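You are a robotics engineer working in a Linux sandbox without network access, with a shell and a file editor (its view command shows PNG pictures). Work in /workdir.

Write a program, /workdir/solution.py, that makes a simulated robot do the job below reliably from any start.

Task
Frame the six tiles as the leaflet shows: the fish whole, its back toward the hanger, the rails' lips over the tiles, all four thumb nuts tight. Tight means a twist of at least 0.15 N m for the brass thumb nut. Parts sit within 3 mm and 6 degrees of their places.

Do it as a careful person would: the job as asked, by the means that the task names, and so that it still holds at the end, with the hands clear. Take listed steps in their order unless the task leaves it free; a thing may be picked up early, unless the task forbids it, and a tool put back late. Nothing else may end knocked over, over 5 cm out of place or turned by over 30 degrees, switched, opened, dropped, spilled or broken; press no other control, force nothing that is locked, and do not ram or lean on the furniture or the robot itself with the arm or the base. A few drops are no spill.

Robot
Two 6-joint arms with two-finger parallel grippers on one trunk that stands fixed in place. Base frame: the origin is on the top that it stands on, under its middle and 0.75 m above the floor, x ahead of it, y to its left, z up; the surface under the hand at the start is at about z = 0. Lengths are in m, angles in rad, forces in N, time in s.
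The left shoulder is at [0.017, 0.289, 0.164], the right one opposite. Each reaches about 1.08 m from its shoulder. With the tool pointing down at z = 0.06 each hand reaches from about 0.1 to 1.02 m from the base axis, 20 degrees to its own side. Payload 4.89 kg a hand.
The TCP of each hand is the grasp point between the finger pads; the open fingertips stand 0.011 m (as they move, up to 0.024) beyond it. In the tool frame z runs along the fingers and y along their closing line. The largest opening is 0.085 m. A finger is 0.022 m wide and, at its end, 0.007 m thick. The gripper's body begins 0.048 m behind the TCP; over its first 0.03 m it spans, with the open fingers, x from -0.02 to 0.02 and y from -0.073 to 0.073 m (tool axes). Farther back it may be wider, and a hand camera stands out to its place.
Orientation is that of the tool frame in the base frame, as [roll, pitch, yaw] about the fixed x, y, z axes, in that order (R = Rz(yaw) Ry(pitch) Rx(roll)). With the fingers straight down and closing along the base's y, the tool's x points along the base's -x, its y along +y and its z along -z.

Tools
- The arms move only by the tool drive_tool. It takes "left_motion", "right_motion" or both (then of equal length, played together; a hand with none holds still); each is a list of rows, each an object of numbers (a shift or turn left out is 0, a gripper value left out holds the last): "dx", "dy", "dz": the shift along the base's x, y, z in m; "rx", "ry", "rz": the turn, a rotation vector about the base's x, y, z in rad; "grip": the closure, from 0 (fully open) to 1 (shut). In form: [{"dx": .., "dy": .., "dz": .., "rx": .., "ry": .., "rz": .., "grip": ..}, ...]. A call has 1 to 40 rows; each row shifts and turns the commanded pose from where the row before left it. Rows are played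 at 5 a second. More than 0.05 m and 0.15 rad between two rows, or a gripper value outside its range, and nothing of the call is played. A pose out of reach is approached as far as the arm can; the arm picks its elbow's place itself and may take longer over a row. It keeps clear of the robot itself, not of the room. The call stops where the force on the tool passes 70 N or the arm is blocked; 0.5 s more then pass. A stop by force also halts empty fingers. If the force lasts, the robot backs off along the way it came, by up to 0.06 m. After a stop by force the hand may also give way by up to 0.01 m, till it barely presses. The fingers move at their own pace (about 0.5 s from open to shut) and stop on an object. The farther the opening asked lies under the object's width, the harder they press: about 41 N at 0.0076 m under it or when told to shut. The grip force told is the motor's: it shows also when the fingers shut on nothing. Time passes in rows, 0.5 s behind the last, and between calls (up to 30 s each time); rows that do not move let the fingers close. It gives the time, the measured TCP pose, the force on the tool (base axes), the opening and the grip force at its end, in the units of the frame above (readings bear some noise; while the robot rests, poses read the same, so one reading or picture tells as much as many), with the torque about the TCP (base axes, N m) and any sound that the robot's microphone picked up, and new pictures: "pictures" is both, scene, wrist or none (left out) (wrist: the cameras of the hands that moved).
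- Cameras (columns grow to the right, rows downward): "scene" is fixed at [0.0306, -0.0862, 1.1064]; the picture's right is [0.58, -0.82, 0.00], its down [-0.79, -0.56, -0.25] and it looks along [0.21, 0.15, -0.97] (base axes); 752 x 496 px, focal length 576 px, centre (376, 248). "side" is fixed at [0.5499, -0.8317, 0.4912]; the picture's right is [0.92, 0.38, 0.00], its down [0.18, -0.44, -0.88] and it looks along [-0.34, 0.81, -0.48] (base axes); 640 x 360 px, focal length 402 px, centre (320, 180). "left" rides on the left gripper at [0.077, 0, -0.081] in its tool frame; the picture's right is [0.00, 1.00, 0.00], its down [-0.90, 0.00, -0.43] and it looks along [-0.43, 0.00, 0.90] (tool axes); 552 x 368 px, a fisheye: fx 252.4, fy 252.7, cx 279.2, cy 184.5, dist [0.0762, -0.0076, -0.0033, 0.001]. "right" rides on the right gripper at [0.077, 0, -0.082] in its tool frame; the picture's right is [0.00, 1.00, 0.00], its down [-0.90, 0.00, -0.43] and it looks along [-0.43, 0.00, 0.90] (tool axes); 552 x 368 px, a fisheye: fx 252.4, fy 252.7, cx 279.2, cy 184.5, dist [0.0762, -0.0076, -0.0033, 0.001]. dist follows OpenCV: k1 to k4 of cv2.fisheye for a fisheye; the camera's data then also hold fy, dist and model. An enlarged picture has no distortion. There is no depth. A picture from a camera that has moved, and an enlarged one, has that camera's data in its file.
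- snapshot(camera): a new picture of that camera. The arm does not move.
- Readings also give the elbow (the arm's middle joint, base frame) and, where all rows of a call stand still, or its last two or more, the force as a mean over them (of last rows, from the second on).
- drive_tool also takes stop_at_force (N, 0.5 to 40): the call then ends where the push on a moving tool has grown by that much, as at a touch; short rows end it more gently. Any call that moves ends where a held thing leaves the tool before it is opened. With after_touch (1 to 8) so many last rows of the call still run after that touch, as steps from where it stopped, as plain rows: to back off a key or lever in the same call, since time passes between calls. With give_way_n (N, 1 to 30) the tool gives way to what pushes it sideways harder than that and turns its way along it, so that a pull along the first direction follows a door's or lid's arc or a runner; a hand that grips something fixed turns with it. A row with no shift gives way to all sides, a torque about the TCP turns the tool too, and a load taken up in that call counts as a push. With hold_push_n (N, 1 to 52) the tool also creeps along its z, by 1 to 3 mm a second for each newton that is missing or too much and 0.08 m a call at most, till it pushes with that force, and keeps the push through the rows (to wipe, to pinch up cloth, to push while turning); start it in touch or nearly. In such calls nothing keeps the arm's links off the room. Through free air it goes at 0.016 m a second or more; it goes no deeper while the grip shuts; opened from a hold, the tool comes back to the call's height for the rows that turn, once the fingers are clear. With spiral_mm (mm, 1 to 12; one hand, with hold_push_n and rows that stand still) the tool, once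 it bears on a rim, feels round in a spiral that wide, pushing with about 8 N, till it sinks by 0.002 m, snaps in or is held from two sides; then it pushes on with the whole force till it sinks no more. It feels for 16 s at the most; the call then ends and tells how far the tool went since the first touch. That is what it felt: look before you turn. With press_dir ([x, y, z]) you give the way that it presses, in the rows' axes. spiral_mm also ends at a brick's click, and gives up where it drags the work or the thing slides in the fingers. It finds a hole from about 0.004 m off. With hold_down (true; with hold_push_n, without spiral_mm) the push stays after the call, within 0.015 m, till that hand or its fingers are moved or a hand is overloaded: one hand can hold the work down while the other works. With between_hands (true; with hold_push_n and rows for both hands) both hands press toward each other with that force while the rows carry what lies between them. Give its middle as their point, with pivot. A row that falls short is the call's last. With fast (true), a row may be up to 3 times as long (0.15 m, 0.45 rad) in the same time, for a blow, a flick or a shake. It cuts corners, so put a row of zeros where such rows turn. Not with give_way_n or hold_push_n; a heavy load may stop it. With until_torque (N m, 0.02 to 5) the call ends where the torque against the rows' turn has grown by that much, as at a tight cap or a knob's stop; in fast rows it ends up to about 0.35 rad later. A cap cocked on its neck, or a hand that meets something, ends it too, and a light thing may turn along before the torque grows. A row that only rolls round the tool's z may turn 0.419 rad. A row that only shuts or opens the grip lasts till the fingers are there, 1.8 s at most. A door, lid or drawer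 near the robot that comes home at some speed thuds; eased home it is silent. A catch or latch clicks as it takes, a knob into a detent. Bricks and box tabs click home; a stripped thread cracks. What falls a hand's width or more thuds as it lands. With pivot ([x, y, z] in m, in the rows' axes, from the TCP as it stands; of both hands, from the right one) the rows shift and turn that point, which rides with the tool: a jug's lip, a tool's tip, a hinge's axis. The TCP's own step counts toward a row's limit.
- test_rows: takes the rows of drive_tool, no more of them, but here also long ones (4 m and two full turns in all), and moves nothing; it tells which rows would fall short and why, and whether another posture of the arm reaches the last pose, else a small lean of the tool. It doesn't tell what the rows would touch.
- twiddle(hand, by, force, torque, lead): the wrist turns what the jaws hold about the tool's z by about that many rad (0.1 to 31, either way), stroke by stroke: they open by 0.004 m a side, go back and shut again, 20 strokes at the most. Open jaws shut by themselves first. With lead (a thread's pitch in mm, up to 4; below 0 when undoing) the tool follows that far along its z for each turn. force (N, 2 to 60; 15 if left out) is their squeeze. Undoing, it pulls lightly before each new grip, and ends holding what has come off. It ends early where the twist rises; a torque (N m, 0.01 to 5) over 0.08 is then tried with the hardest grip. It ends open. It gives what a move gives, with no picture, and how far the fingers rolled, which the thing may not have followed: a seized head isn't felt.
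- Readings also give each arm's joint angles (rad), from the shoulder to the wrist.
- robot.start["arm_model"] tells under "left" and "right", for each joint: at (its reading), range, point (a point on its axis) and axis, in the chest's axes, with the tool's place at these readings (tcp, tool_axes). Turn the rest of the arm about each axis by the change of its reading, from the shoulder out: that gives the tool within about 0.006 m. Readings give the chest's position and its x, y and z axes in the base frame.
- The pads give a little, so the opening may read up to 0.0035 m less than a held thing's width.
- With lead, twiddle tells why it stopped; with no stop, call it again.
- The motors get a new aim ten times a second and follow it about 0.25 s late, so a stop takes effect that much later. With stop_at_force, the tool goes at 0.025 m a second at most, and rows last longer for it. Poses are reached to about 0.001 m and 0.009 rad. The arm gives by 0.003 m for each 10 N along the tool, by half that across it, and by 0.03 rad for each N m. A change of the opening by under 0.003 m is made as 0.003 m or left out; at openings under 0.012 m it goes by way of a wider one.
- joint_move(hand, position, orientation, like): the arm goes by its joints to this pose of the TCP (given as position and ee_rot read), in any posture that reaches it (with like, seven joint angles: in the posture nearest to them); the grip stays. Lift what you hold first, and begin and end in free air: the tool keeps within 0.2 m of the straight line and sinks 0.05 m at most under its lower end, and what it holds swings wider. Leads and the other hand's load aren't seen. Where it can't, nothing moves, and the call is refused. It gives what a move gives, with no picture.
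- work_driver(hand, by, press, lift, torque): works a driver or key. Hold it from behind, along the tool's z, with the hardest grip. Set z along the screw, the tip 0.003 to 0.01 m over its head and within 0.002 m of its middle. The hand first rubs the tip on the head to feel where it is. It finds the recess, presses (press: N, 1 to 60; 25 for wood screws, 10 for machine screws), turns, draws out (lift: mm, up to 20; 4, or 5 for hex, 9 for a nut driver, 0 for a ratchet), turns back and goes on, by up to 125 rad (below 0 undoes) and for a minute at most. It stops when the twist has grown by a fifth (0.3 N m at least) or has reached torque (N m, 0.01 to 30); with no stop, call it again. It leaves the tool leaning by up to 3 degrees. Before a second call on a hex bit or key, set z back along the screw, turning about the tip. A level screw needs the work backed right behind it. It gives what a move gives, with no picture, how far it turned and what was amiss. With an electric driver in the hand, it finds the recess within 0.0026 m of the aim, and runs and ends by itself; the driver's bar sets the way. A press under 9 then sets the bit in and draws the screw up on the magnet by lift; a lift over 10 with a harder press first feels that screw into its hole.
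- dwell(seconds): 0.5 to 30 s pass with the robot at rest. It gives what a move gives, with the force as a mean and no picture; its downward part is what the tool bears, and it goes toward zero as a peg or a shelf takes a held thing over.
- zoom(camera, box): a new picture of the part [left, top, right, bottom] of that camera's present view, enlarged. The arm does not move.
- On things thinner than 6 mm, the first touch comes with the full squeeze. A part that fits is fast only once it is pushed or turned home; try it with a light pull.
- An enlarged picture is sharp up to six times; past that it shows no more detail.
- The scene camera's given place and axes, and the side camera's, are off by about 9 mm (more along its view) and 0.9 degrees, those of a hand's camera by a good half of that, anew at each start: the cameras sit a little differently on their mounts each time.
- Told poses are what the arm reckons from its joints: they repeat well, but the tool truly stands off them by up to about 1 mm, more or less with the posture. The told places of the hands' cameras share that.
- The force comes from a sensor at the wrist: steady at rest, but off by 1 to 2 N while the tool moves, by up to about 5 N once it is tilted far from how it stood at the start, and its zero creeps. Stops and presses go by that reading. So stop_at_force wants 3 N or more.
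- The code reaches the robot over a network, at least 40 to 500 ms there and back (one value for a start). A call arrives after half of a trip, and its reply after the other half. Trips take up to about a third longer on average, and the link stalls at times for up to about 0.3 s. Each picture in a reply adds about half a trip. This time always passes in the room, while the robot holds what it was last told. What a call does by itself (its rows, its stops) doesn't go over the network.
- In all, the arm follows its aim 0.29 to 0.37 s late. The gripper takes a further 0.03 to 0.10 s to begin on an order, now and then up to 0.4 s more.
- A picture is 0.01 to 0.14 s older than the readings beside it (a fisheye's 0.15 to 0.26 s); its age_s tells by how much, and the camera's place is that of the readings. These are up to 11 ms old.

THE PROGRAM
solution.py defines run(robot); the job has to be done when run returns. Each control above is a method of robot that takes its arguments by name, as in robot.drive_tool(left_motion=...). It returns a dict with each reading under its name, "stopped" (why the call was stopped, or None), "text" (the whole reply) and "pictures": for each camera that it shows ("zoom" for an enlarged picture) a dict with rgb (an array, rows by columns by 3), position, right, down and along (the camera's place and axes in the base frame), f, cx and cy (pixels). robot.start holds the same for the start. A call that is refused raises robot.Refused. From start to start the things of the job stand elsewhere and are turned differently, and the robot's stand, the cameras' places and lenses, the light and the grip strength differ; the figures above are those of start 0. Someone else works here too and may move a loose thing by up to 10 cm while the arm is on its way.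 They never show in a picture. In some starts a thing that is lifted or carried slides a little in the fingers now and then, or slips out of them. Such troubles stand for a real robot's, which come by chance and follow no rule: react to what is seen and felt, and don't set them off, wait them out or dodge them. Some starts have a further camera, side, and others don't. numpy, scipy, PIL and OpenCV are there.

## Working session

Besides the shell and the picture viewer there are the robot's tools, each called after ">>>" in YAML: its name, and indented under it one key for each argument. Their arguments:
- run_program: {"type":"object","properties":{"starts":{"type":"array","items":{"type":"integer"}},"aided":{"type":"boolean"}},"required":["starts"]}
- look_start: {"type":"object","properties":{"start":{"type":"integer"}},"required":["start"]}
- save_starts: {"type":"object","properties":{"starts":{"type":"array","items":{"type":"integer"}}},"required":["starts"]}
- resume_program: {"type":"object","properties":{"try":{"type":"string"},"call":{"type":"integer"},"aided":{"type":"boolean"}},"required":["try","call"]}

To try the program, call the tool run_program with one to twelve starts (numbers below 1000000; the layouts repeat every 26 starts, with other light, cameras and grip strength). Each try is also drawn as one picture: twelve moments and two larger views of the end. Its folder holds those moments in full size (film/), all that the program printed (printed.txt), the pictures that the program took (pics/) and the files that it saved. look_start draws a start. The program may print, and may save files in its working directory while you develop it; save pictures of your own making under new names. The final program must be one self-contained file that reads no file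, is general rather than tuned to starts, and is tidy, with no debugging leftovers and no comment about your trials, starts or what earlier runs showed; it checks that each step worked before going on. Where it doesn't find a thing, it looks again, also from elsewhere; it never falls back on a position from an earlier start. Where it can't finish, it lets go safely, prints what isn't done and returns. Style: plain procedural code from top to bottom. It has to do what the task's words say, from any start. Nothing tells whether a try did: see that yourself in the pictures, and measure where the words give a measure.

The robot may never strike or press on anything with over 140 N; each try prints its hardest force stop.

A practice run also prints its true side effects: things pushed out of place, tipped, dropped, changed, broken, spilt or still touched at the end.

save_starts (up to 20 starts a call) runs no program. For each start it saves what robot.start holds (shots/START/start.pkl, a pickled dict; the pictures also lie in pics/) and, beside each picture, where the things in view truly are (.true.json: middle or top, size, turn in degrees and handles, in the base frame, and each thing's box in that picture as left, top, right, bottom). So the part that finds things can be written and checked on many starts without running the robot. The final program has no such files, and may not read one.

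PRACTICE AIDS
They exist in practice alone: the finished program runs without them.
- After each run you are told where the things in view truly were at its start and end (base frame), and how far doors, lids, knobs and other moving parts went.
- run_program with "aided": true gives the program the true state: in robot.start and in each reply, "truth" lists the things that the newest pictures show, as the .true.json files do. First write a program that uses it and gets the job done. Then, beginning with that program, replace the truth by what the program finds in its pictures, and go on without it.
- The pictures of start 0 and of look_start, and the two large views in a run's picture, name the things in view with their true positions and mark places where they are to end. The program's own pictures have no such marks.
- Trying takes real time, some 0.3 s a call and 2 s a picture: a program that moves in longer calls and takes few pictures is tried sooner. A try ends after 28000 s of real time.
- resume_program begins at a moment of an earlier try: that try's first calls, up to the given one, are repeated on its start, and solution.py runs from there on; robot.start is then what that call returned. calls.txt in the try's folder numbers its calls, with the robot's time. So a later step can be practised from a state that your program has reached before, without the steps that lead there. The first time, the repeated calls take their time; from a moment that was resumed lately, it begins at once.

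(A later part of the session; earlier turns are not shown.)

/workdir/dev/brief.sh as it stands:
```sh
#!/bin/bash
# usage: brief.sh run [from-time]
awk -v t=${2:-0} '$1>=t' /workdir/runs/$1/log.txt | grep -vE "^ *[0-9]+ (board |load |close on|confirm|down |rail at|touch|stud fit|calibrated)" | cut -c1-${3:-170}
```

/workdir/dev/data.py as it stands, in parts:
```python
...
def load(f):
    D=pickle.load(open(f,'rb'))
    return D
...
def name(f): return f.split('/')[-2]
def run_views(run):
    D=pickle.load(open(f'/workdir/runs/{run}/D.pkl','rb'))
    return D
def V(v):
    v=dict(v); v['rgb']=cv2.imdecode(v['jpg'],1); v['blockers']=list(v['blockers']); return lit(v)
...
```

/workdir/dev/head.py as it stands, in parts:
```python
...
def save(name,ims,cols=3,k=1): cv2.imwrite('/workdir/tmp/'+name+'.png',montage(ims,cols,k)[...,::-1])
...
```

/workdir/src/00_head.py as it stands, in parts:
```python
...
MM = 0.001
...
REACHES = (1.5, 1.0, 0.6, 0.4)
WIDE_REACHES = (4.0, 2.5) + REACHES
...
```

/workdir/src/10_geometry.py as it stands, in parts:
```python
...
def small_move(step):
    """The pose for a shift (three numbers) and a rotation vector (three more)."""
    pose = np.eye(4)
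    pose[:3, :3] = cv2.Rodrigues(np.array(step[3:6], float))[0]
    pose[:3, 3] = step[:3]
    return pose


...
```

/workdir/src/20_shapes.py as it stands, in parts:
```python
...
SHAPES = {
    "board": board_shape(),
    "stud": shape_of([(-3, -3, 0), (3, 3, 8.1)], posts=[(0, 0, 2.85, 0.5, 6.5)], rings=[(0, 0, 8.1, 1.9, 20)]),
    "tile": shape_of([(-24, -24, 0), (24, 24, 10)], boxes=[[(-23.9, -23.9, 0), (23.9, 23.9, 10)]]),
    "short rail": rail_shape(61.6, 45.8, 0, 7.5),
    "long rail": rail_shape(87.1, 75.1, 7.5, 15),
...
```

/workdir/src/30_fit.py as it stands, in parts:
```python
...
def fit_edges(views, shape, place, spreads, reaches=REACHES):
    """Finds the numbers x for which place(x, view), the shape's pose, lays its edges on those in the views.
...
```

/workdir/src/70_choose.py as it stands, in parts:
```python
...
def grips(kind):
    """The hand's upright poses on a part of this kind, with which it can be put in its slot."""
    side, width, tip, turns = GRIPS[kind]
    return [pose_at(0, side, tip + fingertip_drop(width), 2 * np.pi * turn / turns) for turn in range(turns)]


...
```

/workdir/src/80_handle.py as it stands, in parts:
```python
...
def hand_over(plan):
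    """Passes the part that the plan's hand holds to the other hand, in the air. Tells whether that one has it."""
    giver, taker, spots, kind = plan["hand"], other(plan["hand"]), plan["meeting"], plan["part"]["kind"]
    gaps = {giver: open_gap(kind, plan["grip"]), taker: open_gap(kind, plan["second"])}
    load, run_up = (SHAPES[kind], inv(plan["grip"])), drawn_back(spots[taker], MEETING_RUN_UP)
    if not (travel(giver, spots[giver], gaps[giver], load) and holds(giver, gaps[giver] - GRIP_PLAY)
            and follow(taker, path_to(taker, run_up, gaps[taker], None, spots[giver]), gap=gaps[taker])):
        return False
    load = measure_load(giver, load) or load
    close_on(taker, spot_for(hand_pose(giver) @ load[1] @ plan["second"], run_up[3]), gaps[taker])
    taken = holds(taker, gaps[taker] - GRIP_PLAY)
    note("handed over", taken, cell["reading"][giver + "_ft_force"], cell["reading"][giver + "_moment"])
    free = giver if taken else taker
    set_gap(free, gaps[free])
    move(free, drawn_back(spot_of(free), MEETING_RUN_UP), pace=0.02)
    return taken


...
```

```bash
cd /workdir; cat runs/040_start45/printed.txt | head -5; for s in 45 49; do echo == $s; dev/brief.sh 040_start$s | grep -v " slot \| plan .* tile\|STATE" | tail -32 | cut -c1-180; done; echo == 50; grep -n -B12 -A6 "70 N" runs/040_start50/log.txt | cut -c1-190
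```

```text
gave up
== 45
 667 examine tile blue [272.2, -34.5, 21.0, -10.6, -4.4, 93.6] [269.3, -31.5, 24.3, -122.2, -130.4, -2.0] 0.8
 883 examine tile blue [249.6, 78.1, 28.4, 6.1, 4.7, 37.1] [249.4, 77.3, 33.8, -168.8, -61.1, -0.1] 0.826
 923 examine tile blue [250.5, 78.7, 29.7, 1.5, 6.0, 40.2] [249.2, 77.3, 23.7, -0.3, 1.3, -140.2] 0.8
 963 examine tile blue [271.9, -33.7, 16.6, -14.2, 10.6, -88.6] [269.3, -31.6, 24.1, -130.5, 122.4, 2.6] 0.753
 981 examine tile blue [510.9, -34.0, 57.9, -62.6, 112.6, -44.3] [512.3, -36.2, 51.8, 60.6, 37.9, 68.7] 0.475
1000 examine tile blue [497.4, -98.0, 48.9, 1.6, 116.5, -0.3] [500.6, -100.2, 60.6, 138.9, 0.2, 89.5] 0.403
1041 examine tile blue [505.3, 84.7, 33.4, 19.1, 79.1, -12.6] [512.7, 93.7, 36.5, -138.5, 14.5, 95.3] 0.502
1060 examine tile blue [259.6, 79.6, 24.5, -6.1, 7.3, -103.3] [249.5, 77.2, 33.6, 61.3, -169.2, -0.4] 0.749
1079 examine tile blue [522.3, 201.7, 47.0, -23.0, 72.1, -66.9] [525.8, 194.6, 42.7, -79.1, -78.8, 38.7] 0.436
1121 examine tile blue [209.4, 16.3, 24.9, 3.8, 0.2, 97.3] [213.9, 16.6, 13.9, 3.7, -3.4, 93.8] 0.709
1140 examine tile blue [206.5, 67.3, 16.5, -4.8, 13.3, 98.8] [211.7, 66.8, 23.6, -131.6, 122.1, 1.3] 0.547
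1159 examine tile blue [239.4, 34.0, 19.2, 0.8, -23.7, 82.4] [234.5, 21.7, 29.6, -130.3, -107.7, -28.1] 0.318
1200 examine tile blue [206.7, 74.5, 13.2, 5.8, -15.1, 94.8] [211.5, 66.6, 24.4, -122.0, -131.3, 5.4] 0.643
1219 examine tile blue [199.5, 90.0, 33.1, 13.5, -24.4, 101.4] [211.9, 66.8, 13.7, 0.9, 0.8, -85.8] 0.618
1238 examine tile blue [185.1, 109.2, 23.9, 85.8, -58.8, 70.3] [182.1, 87.5, 34.7, -7.3, 86.3, 5.6] 0.297
1279 examine tile blue [270.7, -30.0, 15.7, 5.8, 2.7, 6.7] [269.3, -31.4, 23.7, -178.9, -5.8, -0.8] 0.71
1298 examine tile blue [214.8, -56.3, 13.8, 15.7, 6.7, -87.7] [218.9, -34.2, 16.3, 115.4, 125.6, -1.9] 0.398
1317 examine tile blue [140.8, -72.7, 10.2, 2.9, 17.5, -84.5] [127.3, -72.5, 31.1, -64.1, 71.5, -74.0] 0.238
1336 examine tile blue [114.3, 405.2, 18.5, -38.4, -29.2, -165.1] None 0
1336 examine tile blue [79.5, 382.8, 24.6, -42.0, 18.7, -112.9] None 0
1336 examine tile blue [91.4, 366.6, 47.7, 53.7, 34.6, 140.1] None 0
1381 examine tile blue [506.3, -138.7, 28.7, 164.9, -7.3, 50.0] [511.3, -131.2, 26.1, 146.7, -2.3, 103.2] 0.44
1400 examine tile blue [522.1, -119.9, 8.1, 3.4, -12.2, 87.0] [508.3, -111.1, 25.1, -85.7, 87.7, -58.6] 0.425
1419 examine tile blue [487.6, -128.9, 50.7, -128.1, -34.3, 109.3] [496.7, -123.7, 44.8, 22.5, -101.9, -23.3] 0.423
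1460 examine tile blue [506.7, 222.7, 7.6, 11.8, -7.5, 97.3] [501.0, 217.2, 21.0, 47.0, -48.3, -82.2] 0.401
1479 examine tile blue [499.4, 217.1, 47.3, 15.3, -9.0, 104.5] [501.1, 217.2, 21.6, 45.8, -47.4, -82.5] 0.437
1498 examine tile blue [510.5, 243.7, 52.0, 53.6, -64.0, 51.0] [501.6, 248.4, 33.5, 61.7, -62.7, 79.0] 0.248
1546 examine tile blue [198.5, -64.0, 18.9, -2.2, -29.2, -2.2] [197.6, -58.3, 13.5, -6.2, 179.0, -0.9] 0.402
1565 examine tile blue [194.4, -38.1, 13.6, -19.3, -7.0, 105.7] [195.4, -36.5, 19.3, -116.5, 105.3, -8.9] 0.292
1583 examine tile blue [7.0, -26.6, 44.1, 59.5, 91.4, -86.2] [0.0, -27.5, 56.8, -35.3, 72.9, 114.5] 0.605
1583 MISLAID [-0.3, -18.4, 60.9, 53.4, 120.6, -76.8] True
1583 GIVE UP
== 49
 220 towed [31.2, 28.0, 0.0, 0.0, 0.0, 2.7]
 276 plan detour left [0.162, 0.351, 0.025, 2.965, -0.524, 0.0] [0.233, 0.326, 0.025, 2.18, -0.524, 0.0] 0.755 None
 299 MISLAID [157.3, 353.1, 0.0, 0.0, 0.0, -10.3] True
 349 examine tile yellow [209.9, 77.4, 17.0, -0.4, 12.9, -152.4] [211.2, 75.0, 13.6, -0.4, -0.1, 27.7] 0.855
 363 examine tile yellow [238.7, 29.4, 21.1, -16.7, -10.6, -151.1] [235.1, 29.6, 13.2, 0.2, 0.1, -152.3] 0.717
 383 examine tile yellow [212.3, 332.0, 5.0, 0.0, 0.0, 5.8] [212.5, 331.8, 9.9, 179.7, 8.9, 0.6] 0.738
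 506 nudge [0.0, -1.0] 8.76 1.22
 565 nudge [1.0, 0.0] 8.53 1.28
 570 plan short rail at the tail right [0.308, -0.237, 0.033, 1.759, -0.0, 0.0] [0.253, -0.057, 0.047, 3.626, -0.0, 0.0] 1 0
 596 rubbed [0.042, -0.034, 9.646, 0.535, -6.0, -3.593] [-1.3, 0.2, 5.6] [-0.11, 0.01, 0.03]
 604 rubbed [1.142, -1.034, -0.154, 0.535, -5.0, -5.593] [-3.6, -3.7, 11.4] [0.1, 0.11, 0.04]
 608 plan detour right [0.242, -0.422, 0.029, 0.395, 0.524, 0.0] [0.234, -0.326, 0.029, 0.395, 0.524, 0.0] 1 None
 632 set down [229.9, -330.2, 0.3, -0.1, 0.2, 22.4] True 0.254
 635 plan short rail at the head left [0.229, -0.328, 0.033, -2.75, -0.0, 0.0] [0.174, 0.092, 0.047, 0.493, -0.0, 0.0] 1 0
 683 plan long rail at the back left [0.401, 0.082, 0.033, 0.903, -0.0, 0.0] [0.267, 0.046, 0.047, -1.079, -0.0, 0.0] 1 0
 688 plan long rail at the back left [0.406, 0.088, 0.033, 0.905, -0.0, 0.0] [0.267, 0.046, 0.047, -1.079, -0.0, 0.0] 1 0
 712 rubbed [0.014, -1.082, 0.004, 0.216, 2.0, -3.593] [-0.7, -1.6, 3.2] [-0.03, 0.1, 0.0]
 718 plan long rail at the belly left [0.443, -0.17, 0.033, -1.899, -0.0, 0.0] [0.163, -0.01, 0.047, -1.083, -0.0, 0.0] 1 0
 745 plan thumb nut 3 left [0.259, -0.116, 0.029, -1.047, -0.0, 0.0] [0.201, -0.088, 0.058, -1.082, -0.0, 0.0] 1 2.44
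 872 run down 38.7 True [-0.2, 0.3, -6.7, 2.0, -3.0, -4.185]
 872 tight [0.29] -0.01
 876 plan thumb nut 1 left [0.355, -0.087, 0.029, -1.047, -0.0, 0.0] [0.311, -0.029, 0.058, -1.078, -0.0, 0.0] 1 2.44
1006 run down 38.3 True [0.9, 0.5, -6.5, -1.0, 4.0, -2.0]
1011 tight [0.15, 0.15, 0.16, 0.22, 0.26] 0
1015 plan thumb nut 4 left [0.126, -0.226, 0.029, -1.396, -0.0, 0.0] [0.231, 0.123, 0.058, -1.084, -0.0, 0.0] 1 2.44
1142 run down 37.9 True [0.0, 0.1, -5.8, -1.0, 2.0, 1.0]
1146 tight [0.15, 0.15, 0.17, 0.3] -0.02
1149 plan thumb nut 2 right [0.425, -0.348, 0.029, -0.0, -0.0, 0.0] [0.123, 0.067, 0.058, 1.699, -0.0, 0.0] 1 1.75
1174 STOP stopped in row 2 (right hand): the held thing left the tool; the commanded pose is now the measured one
1174 DROPPED nut [0.425, -0.348, 0.085, -0.002, 0.003, -0.004]
1174 MISLAID [425.3, -347.7, 85.3, -0.2, 0.2, -0.1] True
1174 GIVE UP
== 50
66- 356 board [0.2, 0.0, -0.2, 0.0, 0.0, 0.0] 0.82 0.901 [-0.063, 0.01, -0.028]
67- 356 slot green tile [0.5, -9.3, -0.5, -0.3, -0.4, -0.0] 0.83
68- 362 nudge [0.0, -1.0] 9.28 0.721
69- 366 board [-0.3, 0.4, -0.3, -0.1, -0.0, -0.1] 0.889 0.884 [-0.069, -0.016, 0.007]
70- 366 slot green tile [0.9, 0.6, 0.2, 0.0, -1.1, -0.2] 0.92
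71- 366 STATE 239 orange tile real 182
72- 366 plan orange tile left [0.327, 0.495, 0.026, 1.981, -0.0, 0.0] [0.195, 0.117, 0.04, 1.224, -0.0, 0.0] 1 0
73- 378 confirm tile orange 0.961 [-0.6, -0.5, -0.3, 0.0, -0.0, -0.5]
74- 385 close on left [0.69, 0.035, -1.26, -1.584, -2.0, -1.593] 0.048 26.5
75- 392 load [3.5, 1.3, -3.4, 0.1, 7.0, 0.0] 0.691
76- 392 board [0.3, -1.0, -0.1, -0.1, 0.0, -0.0] 0.768 0.952 [0.003, -0.067, 0.089]
77- 395 load [0.5, -0.0, -0.6, -0.0, -0.9, 0.2] 0.396
78: 404 STOP stopped in row 6 (left hand): the force on the tool passed its limit at 70 N (the readings are from after the stop); the commanded pose is now the mea
79- 404 set down [327.8, 495.0, 8.2, 0.5, 0.0, -156.4] False 8.24
80- 407 MISLAID [327.8, 495.0, 8.2, 0.5, 0.0, -156.4] True
81- 407 STATE 260 pink tile real 199
82- 420 board [-0.1, 0.3, -0.1, -0.3, -0.1, 0.0] 0.872 0.868 [-0.028, -0.095, 0.026]
83- 420 slot pink tile [-0.0, 0.3, -0.3, 0.1, -0.3, 0.0] 0.946
84- 420 STATE 265 blue tile real 202
```

View /workdir/runs/040_start45/film.png

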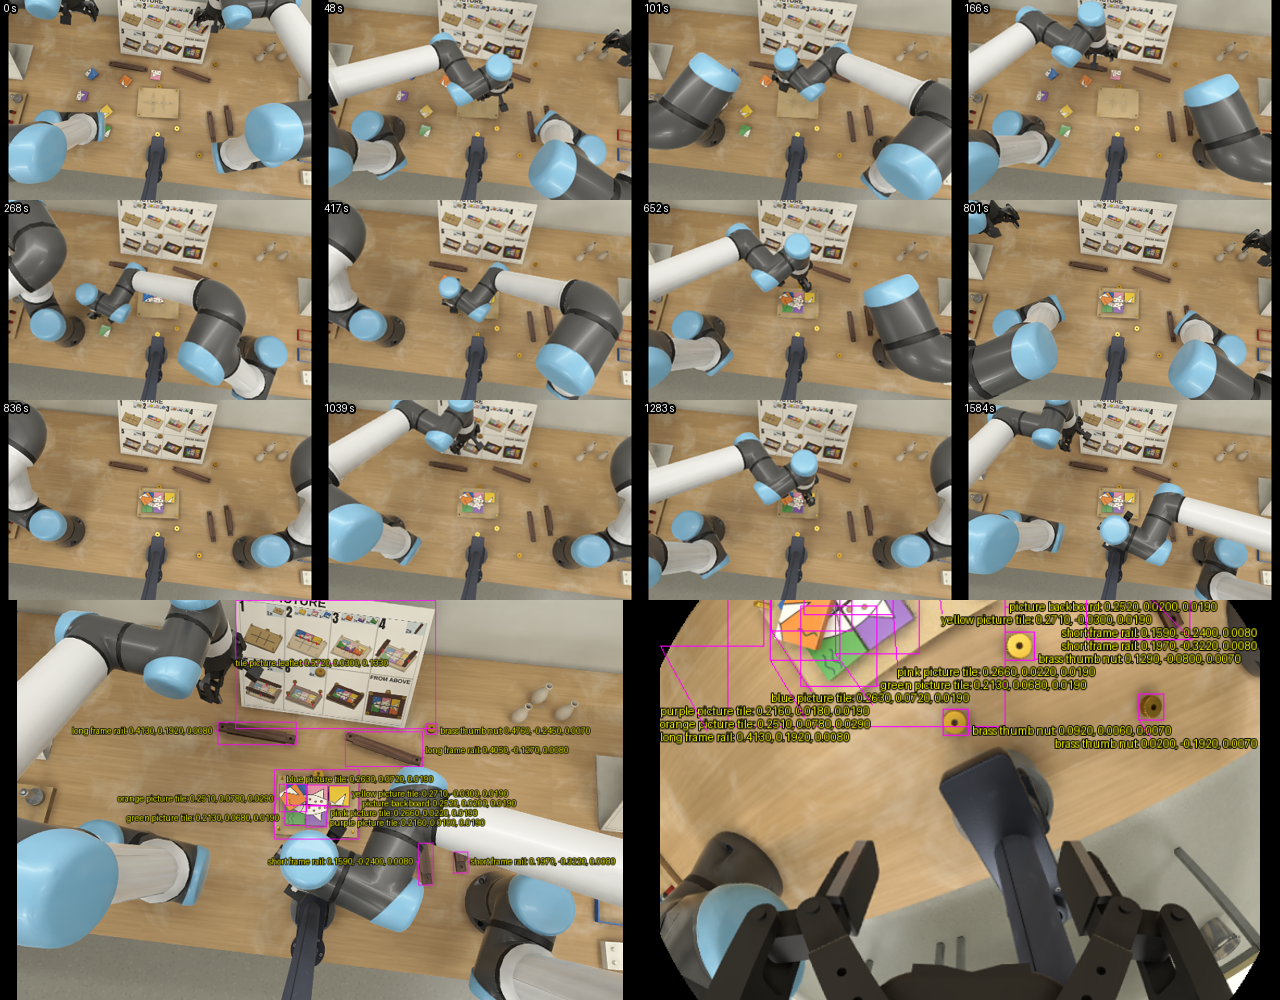

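```bash
cd /workdir; awk '$1>=470 && $1<=670' runs/040_start45/log.txt | cut -c1-170 | tail -32; echo; awk '$1>=270 && $1<=390' runs/040_start49/log.txt | cut -c1-170; echo; awk '$1>=405 && $1<=560' runs/040_start50/log.txt | grep -v "board \|slot " | cut -c1-170;  sed -n 240,262p runs/040_start50/calls.txt | cut -c1-200
```

```text
 491 examine tile orange [246.4, 23.9, 27.6, -10.2, -8.0, -51.2] [246.1, 24.7, 23.3, 0.4, 0.4, -53.8] 0.781
 491 STATE 256 orange tile real 213
 491 plan detour left [0.246, 0.025, 0.046, -0.938, -0.0, 0.004] [0.26, 0.18, 0.023, -0.938, -0.0, 0.0] 0.654 None
 519 close on left [0.423, -0.686, 0.501, -2.389, -2.0, -2.954] 0.048 23.9
 522 weight 1.2 [-0.03, 0.07, 0.0] [-0.0, 0.0, 0.0, 0.0, -0.007, -0.001]
 527 weight 1 [-0.04, 0.03, 0.0] [-0.0, 0.0, 0.0, 0.0, -0.007, -0.001]
 531 STOP stopped in row 5 (left hand): the held thing left the tool; the commanded pose is now the measured one
 531 MISLAID [254.5, 110.4, 84.2, -0.4, -0.0, -54.0] True
 531 STATE 271 pink tile real 224
 536 board [0.8, -1.0, 0.1, 0.1, 0.1, -0.0] 0.792 0.969 [-0.013, 0.024, -0.001]
 536 slot pink tile [-0.2, -0.6, -0.2, -0.2, -0.0, 0.0] 0.924
 536 STATE 275 blue tile real 226
 541 board [-0.2, -0.1, -0.0, 0.0, -0.0, 0.1] 0.771 0.805 [0.005, 0.044, 0.04]
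 541 slot blue tile None 0
 545 board [0.0, 0.3, 0.2, 0.0, 0.1, -0.1] 0.747 0.759 [-0.051, 0.251, 0.316]
 545 slot blue tile None 0
 550 board [0.1, -0.2, -0.2, -0.2, -0.0, 0.0] 0.729 0.821 [-0.048, 0.114, 0.021]
 550 slot blue tile None 0
 556 board [-0.1, 0.1, -0.2, 0.1, 0.1, 0.0] 0.758 0.784 [0.005, 0.037, 0.036]
 556 slot blue tile None 0
 561 board [-0.1, 0.1, 0.2, 0.1, 0.1, -0.1] 0.802 0.842 [-0.028, 0.062, 0.029]
 561 slot blue tile None 0
 563 MISLAID [261.9, 71.2, 14.0, 0.0, 0.0, -86.0] True
 563 STATE 295 blue tile real 237
 567 board [-0.1, -0.4, 0.1, -0.1, -0.0, -0.0] 0.814 0.845 [-0.05, 0.001, 0.007]
 608 examine tile blue [248.5, 78.1, 26.0, -0.7, -0.2, -47.6] [249.5, 77.2, 33.6, 76.3, 162.9, 0.3] 0.73
 647 examine tile blue [249.0, 78.4, 28.0, 7.1, 3.7, 36.5] [249.3, 77.2, 33.4, 169.2, 61.2, 0.3] 0.731
 667 examine tile blue [272.2, -34.5, 21.0, -10.6, -4.4, 93.6] [269.3, -31.5, 24.3, -122.2, -130.4, -2.0] 0.8

 272 down -1.08 -1.28 [0.862, -2.336] [0.9, 1.3, 4.0]
 276 board [-0.2, 0.2, -0.7, 0.1, 0.1, -0.0] 0.972 0.942 [-0.014, -0.006, 0.035]
 276 slot blue tile [0.3, 0.1, -1.0, 0.2, -0.4, -0.0] 0.888
 276 STATE 164 yellow tile real 147
 276 plan detour left [0.162, 0.351, 0.025, 2.965, -0.524, 0.0] [0.233, 0.326, 0.025, 2.18, -0.524, 0.0] 0.755 None
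 286 confirm tile yellow 0.909 [-0.9, 1.1, -0.3, 0.0, -0.0, -0.2]
 296 close on left [0.803, -0.036, 1.375, -0.603, -0.401, 1.593] 0 29.7
 299 MISLAID [157.3, 353.1, 0.0, 0.0, 0.0, -10.3] True
 299 STATE 175 yellow tile real 153
 302 board [-0.5, -0.4, 0.1, 0.0, -0.1, -0.1] 0.891 0.857 [0.015, -0.005, 0.02]
 349 examine tile yellow [209.9, 77.4, 17.0, -0.4, 12.9, -152.4] [211.2, 75.0, 13.6, -0.4, -0.1, 27.7] 0.855
 363 examine tile yellow [238.7, 29.4, 21.1, -16.7, -10.6, -151.1] [235.1, 29.6, 13.2, 0.2, 0.1, -152.3] 0.717
 369 STATE 210 yellow tile real 179
 383 examine tile yellow [212.3, 332.0, 5.0, 0.0, 0.0, 5.8] [212.5, 331.8, 9.9, 179.7, 8.9, 0.6] 0.738
 383 plan yellow tile right [0.213, 0.332, 0.026, 3.241, -0.0, 0.0] [0.261, -0.016, 0.04, 2.054, -0.0, 0.0] 1 0

 407 MISLAID [327.8, 495.0, 8.2, 0.5, 0.0, -156.4] True
 407 STATE 260 pink tile real 199
 420 STATE 265 blue tile real 202
 431 nudge [0.0, 1.0] 2.01 1.16
 436 STATE 280 yellow tile real 208
 445 nudge [1.0, 0.0] 1.27 -0.344
 450 STATE 292 purple tile real 213
 453 STATE 296 green tile real 215
 457 STATE 300 orange tile real 216
 485 examine tile orange [341.9, 505.0, 5.0, -0.0, -0.0, -158.8] [342.5, 505.1, -0.3, -0.7, 0.8, 21.2] 0.705
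 485 STATE 315 orange tile real 226
 485 plan orange tile left [0.343, 0.505, 0.026, 0.37, -0.0, 0.0] [0.205, 0.124, 0.04, -0.342, -0.0, 0.0] 1 0
 490 confirm tile orange 0.958 [-0.7, -0.1, -0.5, -0.0, -0.0, -0.2]
 497 close on left [-0.146, 0.388, 0.24, -0.353, 2.0, 3.593] 0.048 27
 504 load [-1.6, 0.3, 2.7, 0.0, -2.3, -0.1] 0.895
 507 load [0.7, 0.9, -1.0, 0.2, 1.0, -0.3] 0.904
 513 down -0.762 -0.962 [-1.831, 0.143] [-0.4, 1.2, 3.9]
 522 nudge [0.0, -1.0] 8.67 0.615
 527 STATE 348 short rail at the tail real 244
 527 plan short rail at the head left [0.294, -0.078, 0.033, 0.014, -0.0, 0.0] [0.323, 0.045, 0.047, 1.229, -0.0, 0.0] 1 0
 530 confirm short rail None 0.721 [-0.4, -1.2, 0.1, 0.0, 0.1, 0.1]
 538 close on left [-0.337, 0.867, 0.106, 2.309, -6.0, 1.593] 0.0259 26.9
 543 load [0.5, 0.9, -0.1, 0.2, 0.6, 0.4] 0.916
 547 rail at [0.124, -0.116, 22.097, 1.437, 0.0, 3.593] [-0.8, -0.8, -0.6] [-0.04, 0.1, 0.04]
 553 rubbed [0.424, 0.384, 0.297, -0.563, -3.0, 3.593] [1.0, 2.8, 6.6] [0.11, 0.12, -0.03]
 555 rail at [0.724, 0.084, 0.197, -0.563, -2.0, 10.593] [-3.8, 3.8, 10.5] [0.13, 0.25, 0.0]
 558 STATE 372 short rail at the tail real 257
 558 plan short rail at the tail right [0.367, -0.295, 0.033, -1.694, -0.0, 0.0] [0.164, 0.102, 0.047, 1.232, -0.0, 0.0] 1 0
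240 372.0 s drive_tool
241 376.7 s drive_tool
242 377.8 s dwell
243 377.9 s zoom
244 379.1 s dwell
245 381.3 s drive_tool
246 383.2 s drive_tool
247 385.0 s drive_tool
248 386.1 s drive_tool
249 391.2 s drive_tool
250 392.3 s dwell
251 392.4 s zoom
252 392.6 s zoom
253 393.9 s drive_tool
254 394.9 s dwell
255 395.0 s zoom
256 400.1 s drive_tool
257 402.3 s drive_tool
258 404.1 s drive_tool
259 406.0 s drive_tool
260 407.1 s drive_tool
261 415.9 s drive_tool
262 417.7 s drive_tool
```

```bash
cd /workdir; cat > tmp/a1.py <<'E'
exec(open('/workdir/dev/data.py').read())
D=run_views('040_start50')
ims=[V(v)['rgb'] for v in D if 375<v['t']<400]
ims+=[V(v)['rgb'] for v in D if 405<v['t'] and 'look_round' in v['by']+['x']][:1]
D=run_views('040_start49')
ims+=[V(v)['rgb'] for v in D if 280<v['t']<345][:4]
ims=[cv2.resize(i,None,fx=400/max(i.shape[:2]),fy=400/max(i.shape[:2])) for i in ims]
save('a1',ims,3)
E
OMP_NUM_THREADS=1 python3 tmp/a1.py
```

```text
(no output)
```

View /workdir/tmp/a1.png

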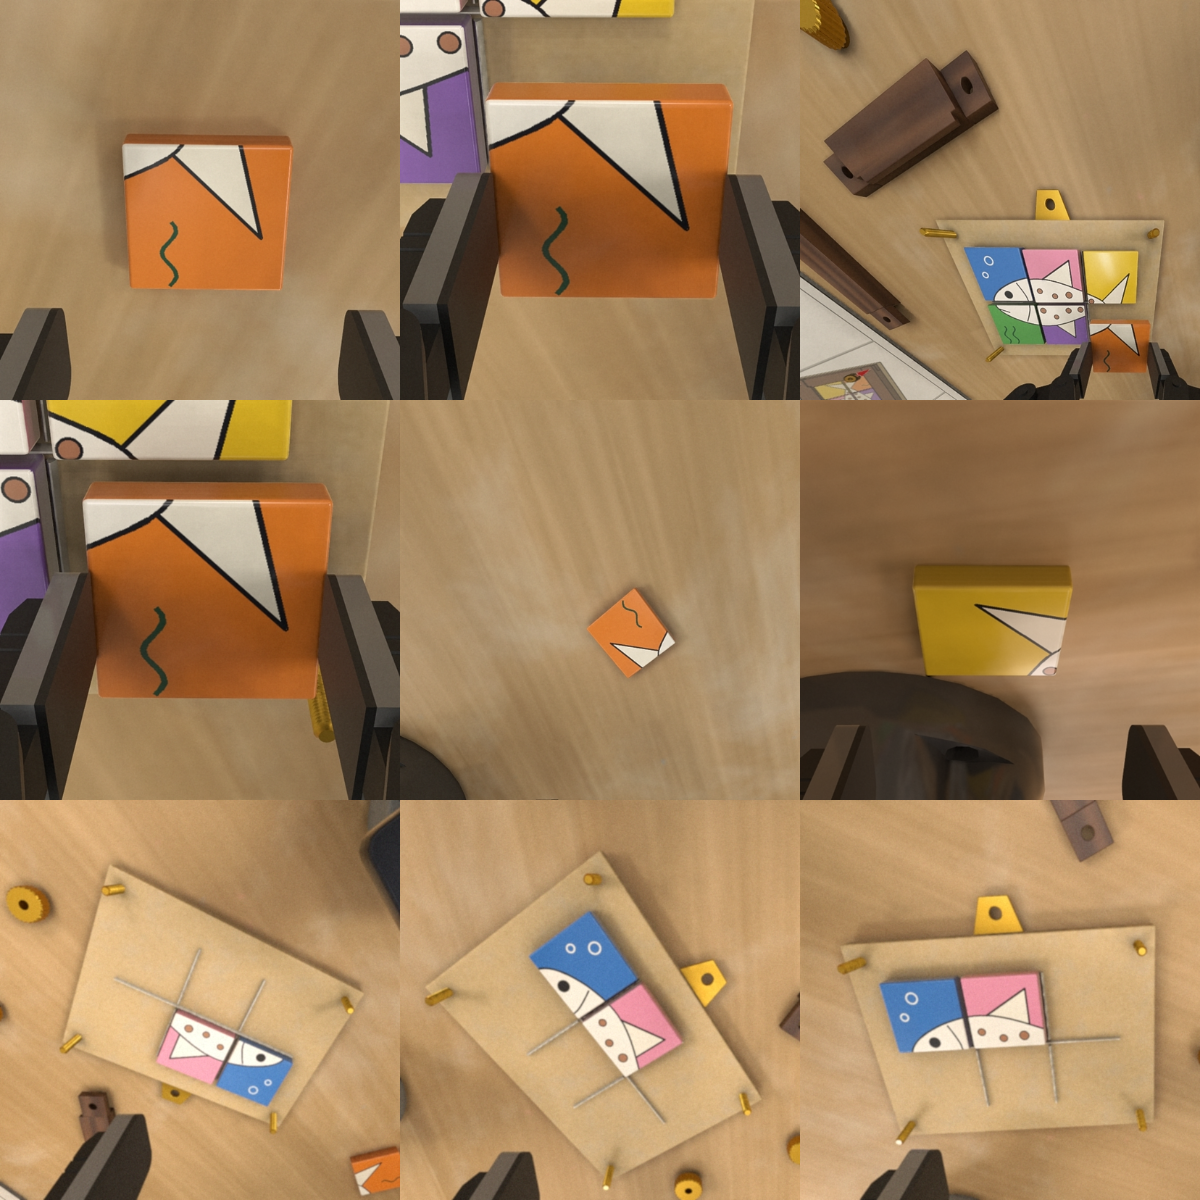

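```bash
cd /workdir; python3 - <<'E'
import glob,re,numpy as np
for f in sorted(glob.glob('/workdir/runs/0[34]*/log.txt')):
    kind=None
    for l in open(f):
        if ' confirm ' in l: kind=' '.join(l.split()[2:4])
        if ' plan handover' in l: kind='handover'
        if ' load [' in l:
            v=eval(l[l.index('['):l.index(']')+1])
            if abs(v[0])>3 or abs(v[2])>2.2 or abs(v[4])>2.3: print(f.split('/')[-2],kind,l.strip())
E
grep -c "held thing left" runs/040*/log.txt | xargs; grep -h "rubbed\|caught\|not tight\|doubtful" runs/040*/log.txt | awk '{print $2}' | sort | uniq -c
```

```text
033_start10 tile yellow 230 load [0.6, -1.1, -0.9, -0.1, 2.5, -0.1] 1
033_start10 tile orange 357 load [1.3, 0.0, 0.1, 0.0, 2.7, -0.1] 0.895
033_start20 short rail 425 load [2.4, 0.3, 2.4, -0.1, 2.0, 0.3] 0.521
033_start3 tile yellow 415 load [1.0, 0.3, -2.5, 0.0, 2.3, 0.1] 0.892
033_start3 tile yellow 420 load [-0.2, -0.3, -0.4, -0.0, 2.9, 0.0] 0.626
033_start3 tile green 484 load [0.9, -0.0, -0.7, 0.0, 2.8, -0.1] 0.835
036_start28 tile purple 287 load [1.6, -0.0, -3.7, -0.0, 0.8, 0.1] 0.929
036_start28 tile purple 291 load [1.2, 0.0, -3.2, 0.0, 0.6, -0.0] 0.909
036_start28 tile green 322 load [-0.6, -0.7, -0.7, -0.1, -2.7, -0.1] 0.781
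036_start28 long rail 597 load [1.4, -0.7, 0.9, -0.1, 3.5, -0.1] 0.821
036_start28 long rail 610 load [1.4, -0.7, 0.9, -0.1, 3.4, -0.1] 0.797
036_start28 long rail 630 load [1.3, -0.7, 1.1, -0.1, 3.4, -0.1] 0.776
036_start32 tile purple 356 load [-0.6, 0.5, -0.7, 0.0, -3.8, -0.0] 0.862
040_start40 long rail 599 load [-2.6, -0.1, -0.2, 0.0, -3.7, -0.1] 0.953
040_start43 tile green 330 load [0.4, 0.5, 0.1, 0.1, 2.7, -0.2] 0.877
040_start45 tile pink 188 load [2.1, -0.8, -3.6, -0.1, 2.2, -0.0] 0.966
040_start45 tile pink 193 load [0.7, -0.8, -2.9, -0.1, 1.2, 0.0] 0.768
040_start46 long rail 680 load [-1.3, -0.5, -1.1, -0.1, -4.1, 0.3] 0.898
040_start49 tile pink 239 load [0.7, -1.4, -2.6, -0.2, -0.7, 0.1] 0.693
040_start49 tile purple 461 load [1.3, -1.3, -2.4, -0.2, -1.2, 0.1] 0.774
040_start49 tile green 488 load [0.8, -0.8, -0.6, -0.1, 3.2, 0.1] 0.724
040_start49 tile green 491 load [0.6, -1.0, -2.3, -0.1, 0.3, -0.1] 0.748
040_start49 tile orange 545 load [0.7, 0.7, -0.6, 0.1, 2.6, -0.0] 0.765
040_start49 tile orange 548 load [1.1, 0.4, -1.3, 0.0, 2.4, -0.1] 0.787
040_start50 tile orange 392 load [3.5, 1.3, -3.4, 0.1, 7.0, 0.0] 0.691
040_start50 tile orange 504 load [-1.6, 0.3, 2.7, 0.0, -2.3, -0.1] 0.895
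runs/040_start27/log.txt:0 runs/040_start40/log.txt:0 runs/040_start41/log.txt:0 runs/040_start42/log.txt:0 runs/040_start43/log.txt:0 runs/040_start44/log.txt:0 runs/040_start45/log.txt:2 runs/040_start46/log.txt:4 runs/040_start47/log.txt:0 runs/040_start48/log.txt:0 runs/040_start49/log.txt:1 runs/040_start50/log.txt:2
     60 board
     25 rubbed
```

```bash
cd /workdir; cat > tmp/a4.py <<'E'
exec(open('/workdir/dev/data.py').read())
note=lambda *a:None
def f6(p): return np.round(np.r_[p[:3,3]*1000,np.degrees(Rotation.from_matrix(p[:3,:3]).as_rotvec())],1).tolist()
spreads = [3 * MM, MM, 2 * MM, 0.01, 0.06, 0.015]
def fit(view,shape,held,starts,RS):
    R=[]
    for s in starts:
        for reaches in RS:
            x,sh=fit_edges([view], shape, lambda x, view: view["hand"] @ small_move(x+s) @ held, spreads, reaches)
            R.append((sh,small_move(x+s)))
    return max(R,key=lambda r:r[0])
Z=np.zeros(6)
for f in sorted(glob.glob('/workdir/runs/040_start4[05-9]/D.pkl')+glob.glob('/workdir/runs/040_start50/D.pkl')):
    D=pickle.load(open(f,'rb')); kinds=[];kind=None
    for l in open(f.replace('D.pkl','log.txt')):
        if ' confirm ' in l: kind='tile' if 'tile' in l else 'nut' if 'nut' in l else ' '.join(l.split()[2:4])
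        if ' load [' in l: kinds.append(kind)
    for v,kind in zip([v for v in D if v['by'][0]=='measure_load'],kinds):
        if v['by'][1]!='line_up': continue
        v=V(v); t=time.time()
        a,held=max(((fit(v,SHAPES[kind],inv(g),[Z],(REACHES,WIDE_REACHES)),inv(g)) for g in grips(kind)[:2 if 'rail' in kind else 1]),key=lambda r:r[0][0])
        b=fit(v,SHAPES[kind],held,[np.array([26*MM*p,0,-3*MM,0,p,0]) for p in (0,.09,-.09)],(WIDE_REACHES,))
        if b[0]>a[0]+.03 or a[0]<.7: print(name(f),v['t'],kind,'%.2f'%a[0],f6(a[1]),'%.2f'%b[0],f6(b[1]),'%.1f'%(time.time()-t))
E
OMP_NUM_THREADS=1 python3 tmp/a4.py
```

```text
040_start40 154.6 tile 0.66 [0.4, -0.2, -0.6, -0.0, -0.1, 0.1] 0.66 [0.6, -0.2, -0.9, -0.0, -0.3, 0.1] 0.0
040_start40 160.5 tile 0.66 [0.3, -0.2, -0.4, -0.0, -0.1, 0.1] 0.66 [0.5, -0.2, -0.8, -0.0, -0.4, 0.1] 0.0
040_start40 232.7 tile 0.93 [-0.2, -0.1, -1.3, 0.0, 0.9, -0.1] 0.96 [-0.0, -0.1, -1.5, 0.0, 0.9, -0.1] 0.0
040_start40 1018.6 nut 0.89 [0.8, 0.3, 0.5, 0.0, 0.3, -0.0] 0.95 [1.9, 0.3, -0.6, 0.1, 1.2, -0.0] 0.1
040_start40 1192.0 nut 0.89 [1.7, 0.3, 0.2, -0.0, -0.0, 0.0] 0.94 [2.6, 0.3, -0.6, 0.0, 0.6, -0.0] 0.1
040_start45 283.2 tile 0.79 [0.3, 0.1, 0.7, -0.0, -1.9, 0.2] 0.89 [-0.2, 0.2, -0.1, 0.0, -3.8, -0.0] 0.0
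040_start45 396.8 tile 0.74 [1.4, 0.1, -1.3, -0.1, 0.8, 0.2] 1.00 [1.7, 0.1, -1.4, -0.0, 1.4, 0.3] 0.0
040_start46 161.8 tile 0.58 [0.3, 0.3, -1.3, 0.1, -0.4, -0.1] 0.95 [1.7, 0.6, -1.2, 0.1, 2.1, 0.0] 0.0
040_start46 166.8 tile 0.76 [-0.0, 0.5, -0.7, 0.1, 0.1, -0.0] 1.00 [1.2, 0.6, -1.0, 0.1, 1.7, 0.1] 0.0
040_start46 277.4 tile 0.53 [1.1, 0.4, -1.9, 0.0, -0.3, -0.1] 0.74 [1.9, 0.3, -3.4, 0.0, -1.2, -0.0] 0.0
040_start46 875.3 nut 0.85 [0.3, 0.5, 0.3, 0.0, 0.3, -0.0] 0.92 [1.5, 0.5, -0.8, -0.0, 1.8, 0.0] 0.1
040_start46 1072.9 nut 0.88 [-0.4, 0.6, -1.4, 0.1, 1.1, -0.0] 0.97 [0.6, 0.6, -2.5, 0.1, 1.5, -0.0] 0.1
040_start46 1443.2 nut 0.80 [0.9, -0.5, -0.0, -0.1, 0.9, 0.0] 0.92 [2.3, -0.5, -1.4, -0.0, 1.8, 0.0] 0.1
040_start47 215.5 tile 0.72 [1.0, -0.6, -1.1, -0.1, -1.3, 0.1] 0.79 [1.9, -0.7, -1.1, -0.1, -0.1, 0.1] 0.0
040_start47 219.2 tile 0.68 [0.4, -0.3, 0.1, -0.0, -0.4, 0.1] 0.68 [1.9, 0.4, -2.7, 0.0, -2.6, 0.1] 0.0
040_start47 247.4 tile 0.95 [0.6, -0.4, -0.8, 0.0, 1.6, -0.1] 1.00 [0.7, -0.3, -1.2, -0.0, 1.3, -0.0] 0.0
040_start47 276.3 tile 0.68 [1.2, -0.6, -1.1, -0.0, -0.3, -0.3] 0.65 [2.0, -0.4, -0.4, -0.1, 0.0, 0.2] 0.0
040_start47 281.0 tile 0.77 [1.2, -0.4, -1.2, 0.0, -0.6, -0.3] 1.00 [1.5, -0.3, -0.5, -0.1, -0.1, 0.3] 0.0
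040_start47 347.8 tile 0.59 [0.7, -0.2, -1.0, 0.0, -0.3, -0.1] 0.75 [1.2, -0.5, -2.0, 0.0, -1.1, -0.0] 0.0
040_start47 351.6 tile 0.68 [0.8, -0.5, -1.2, -0.0, -0.5, -0.1] 0.88 [1.5, -0.5, -2.2, -0.0, -1.1, -0.1] 0.0
040_start47 392.2 tile 0.61 [0.2, 0.6, -0.5, 0.1, -0.1, -0.1] 0.83 [1.4, 0.5, -2.8, 0.1, -1.8, -0.1] 0.0
040_start47 635.0 nut 0.89 [0.6, -0.3, 0.3, -0.1, 0.1, 0.0] 0.93 [1.7, -0.4, -0.5, -0.0, 1.4, 0.0] 0.1
040_start47 766.2 nut 0.88 [0.4, -0.4, 0.3, -0.0, 0.5, 0.0] 0.92 [1.6, -0.4, -0.8, -0.0, 1.4, 0.0] 0.1
040_start48 149.0 tile 0.75 [2.0, 0.7, -0.6, 0.1, 0.8, -0.1] 0.84 [3.1, 0.6, -1.5, 0.0, 4.0, -0.2] 0.0
040_start48 273.4 tile 0.86 [1.0, -0.7, -1.8, -0.1, 1.6, -0.2] 0.95 [1.2, -0.7, -2.0, -0.1, 1.7, -0.2] 0.0
040_start48 276.9 tile 0.64 [0.7, -0.7, -1.0, -0.1, 0.5, -0.1] 0.87 [0.1, -0.7, -1.3, -0.1, -0.6, -0.1] 0.0
040_start48 364.7 tile 0.77 [-1.2, 1.0, 0.3, 0.1, -1.6, 0.1] 0.98 [0.9, 0.5, -2.2, 0.0, 1.6, 0.1] 0.0
040_start48 369.1 tile 0.90 [0.2, 0.7, -1.8, 0.0, 0.9, 0.1] 0.95 [0.3, 0.7, -2.0, -0.0, 1.0, 0.2] 0.0
040_start48 621.0 nut 0.89 [-0.1, -0.5, -0.6, -0.1, 0.3, 0.0] 0.94 [0.6, -0.5, -1.3, -0.1, 1.0, 0.0] 0.1
040_start48 873.6 nut 0.87 [0.4, -0.6, 0.2, -0.1, -0.1, 0.0] 0.92 [1.5, -0.6, -0.8, -0.0, 1.2, 0.0] 0.1
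040_start49 239.4 tile 0.69 [0.7, -1.4, -2.6, -0.2, -0.7, 0.1] 0.82 [1.4, -0.9, -4.0, -0.1, -1.7, 0.1] 0.0
040_start49 264.7 tile 0.84 [1.1, -1.2, -1.5, -0.1, 1.3, 0.0] 0.91 [1.2, -1.2, -1.8, -0.1, 1.0, 0.0] 0.0
040_start49 455.8 tile 0.68 [1.2, -1.2, -2.2, -0.1, -1.1, 0.1] 0.78 [1.6, -1.3, -3.0, -0.1, -1.5, 0.0] 0.0
040_start49 460.9 tile 0.77 [1.3, -1.3, -2.4, -0.2, -1.2, 0.1] 0.91 [1.5, -1.3, -3.1, -0.1, -1.6, 0.1] 0.0
040_start49 490.7 tile 0.75 [0.6, -1.0, -2.3, -0.1, 0.3, -0.1] 0.82 [1.0, -1.1, -2.2, -0.0, 1.4, -0.1] 0.0
040_start49 544.6 tile 0.76 [0.7, 0.7, -0.6, 0.1, 2.6, -0.0] 0.84 [1.2, 0.4, -1.5, 0.1, 2.0, -0.1] 0.0
040_start49 547.8 tile 0.79 [1.1, 0.4, -1.3, 0.0, 2.4, -0.1] 0.86 [1.9, 0.3, -2.7, 0.0, 4.7, -0.1] 0.0
040_start49 671.6 short rail 0.81 [-0.4, -1.2, 0.2, -0.1, -1.3, 0.0] 0.88 [1.5, -1.0, -1.7, -0.0, 2.1, 0.6] 0.1
040_start49 703.0 long rail 0.82 [0.4, -1.2, -0.2, -0.1, 0.0, 0.2] 0.85 [0.7, -1.1, -1.0, -0.1, 0.7, 0.3] 0.1
040_start49 735.4 long rail 0.84 [-0.2, -1.2, -0.2, -0.1, 0.2, 0.2] 0.88 [0.1, -1.2, -1.2, -0.1, 1.1, 0.2] 0.1
040_start50 278.9 tile 0.88 [0.5, 1.0, -0.9, 0.0, -1.4, 0.4] 1.00 [0.6, 1.0, -1.2, 0.0, -1.6, 0.5] 0.0
040_start50 318.2 tile 0.70 [-0.4, -0.4, -1.7, -0.0, -0.8, 0.1] 0.77 [-0.3, -0.4, -2.1, -0.0, -1.1, 0.1] 0.0
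040_start50 392.3 tile 0.69 [3.5, 1.3, -3.4, 0.1, 7.0, 0.0] 0.87 [-1.3, 1.0, -5.4, 0.1, -2.7, 0.1] 0.0
040_start50 394.9 tile 0.40 [0.5, -0.0, -0.6, -0.0, -0.9, 0.2] 0.72 [-1.6, 0.6, -5.7, 0.1, -3.6, -0.0] 0.0
040_start50 582.7 short rail 0.87 [-0.6, -0.2, -0.6, -0.0, 1.2, 0.0] 0.91 [-0.1, -0.2, -2.0, -0.0, 2.2, 0.0] 0.1
040_start50 976.9 nut 0.88 [0.8, -0.4, -0.2, -0.0, 0.4, 0.0] 0.93 [2.1, -0.4, -1.5, -0.0, 1.5, 0.0] 0.1
040_start50 1128.6 nut 0.83 [0.3, 0.8, -0.5, 0.1, 0.6, -0.0] 0.91 [1.5, 0.9, -1.9, 0.1, 1.1, -0.0] 0.1
040_start50 1327.3 nut 0.86 [0.6, 0.8, -0.1, 0.1, 0.2, -0.0] 0.90 [2.0, 0.8, -1.5, 0.1, 1.4, -0.0] 0.1
```

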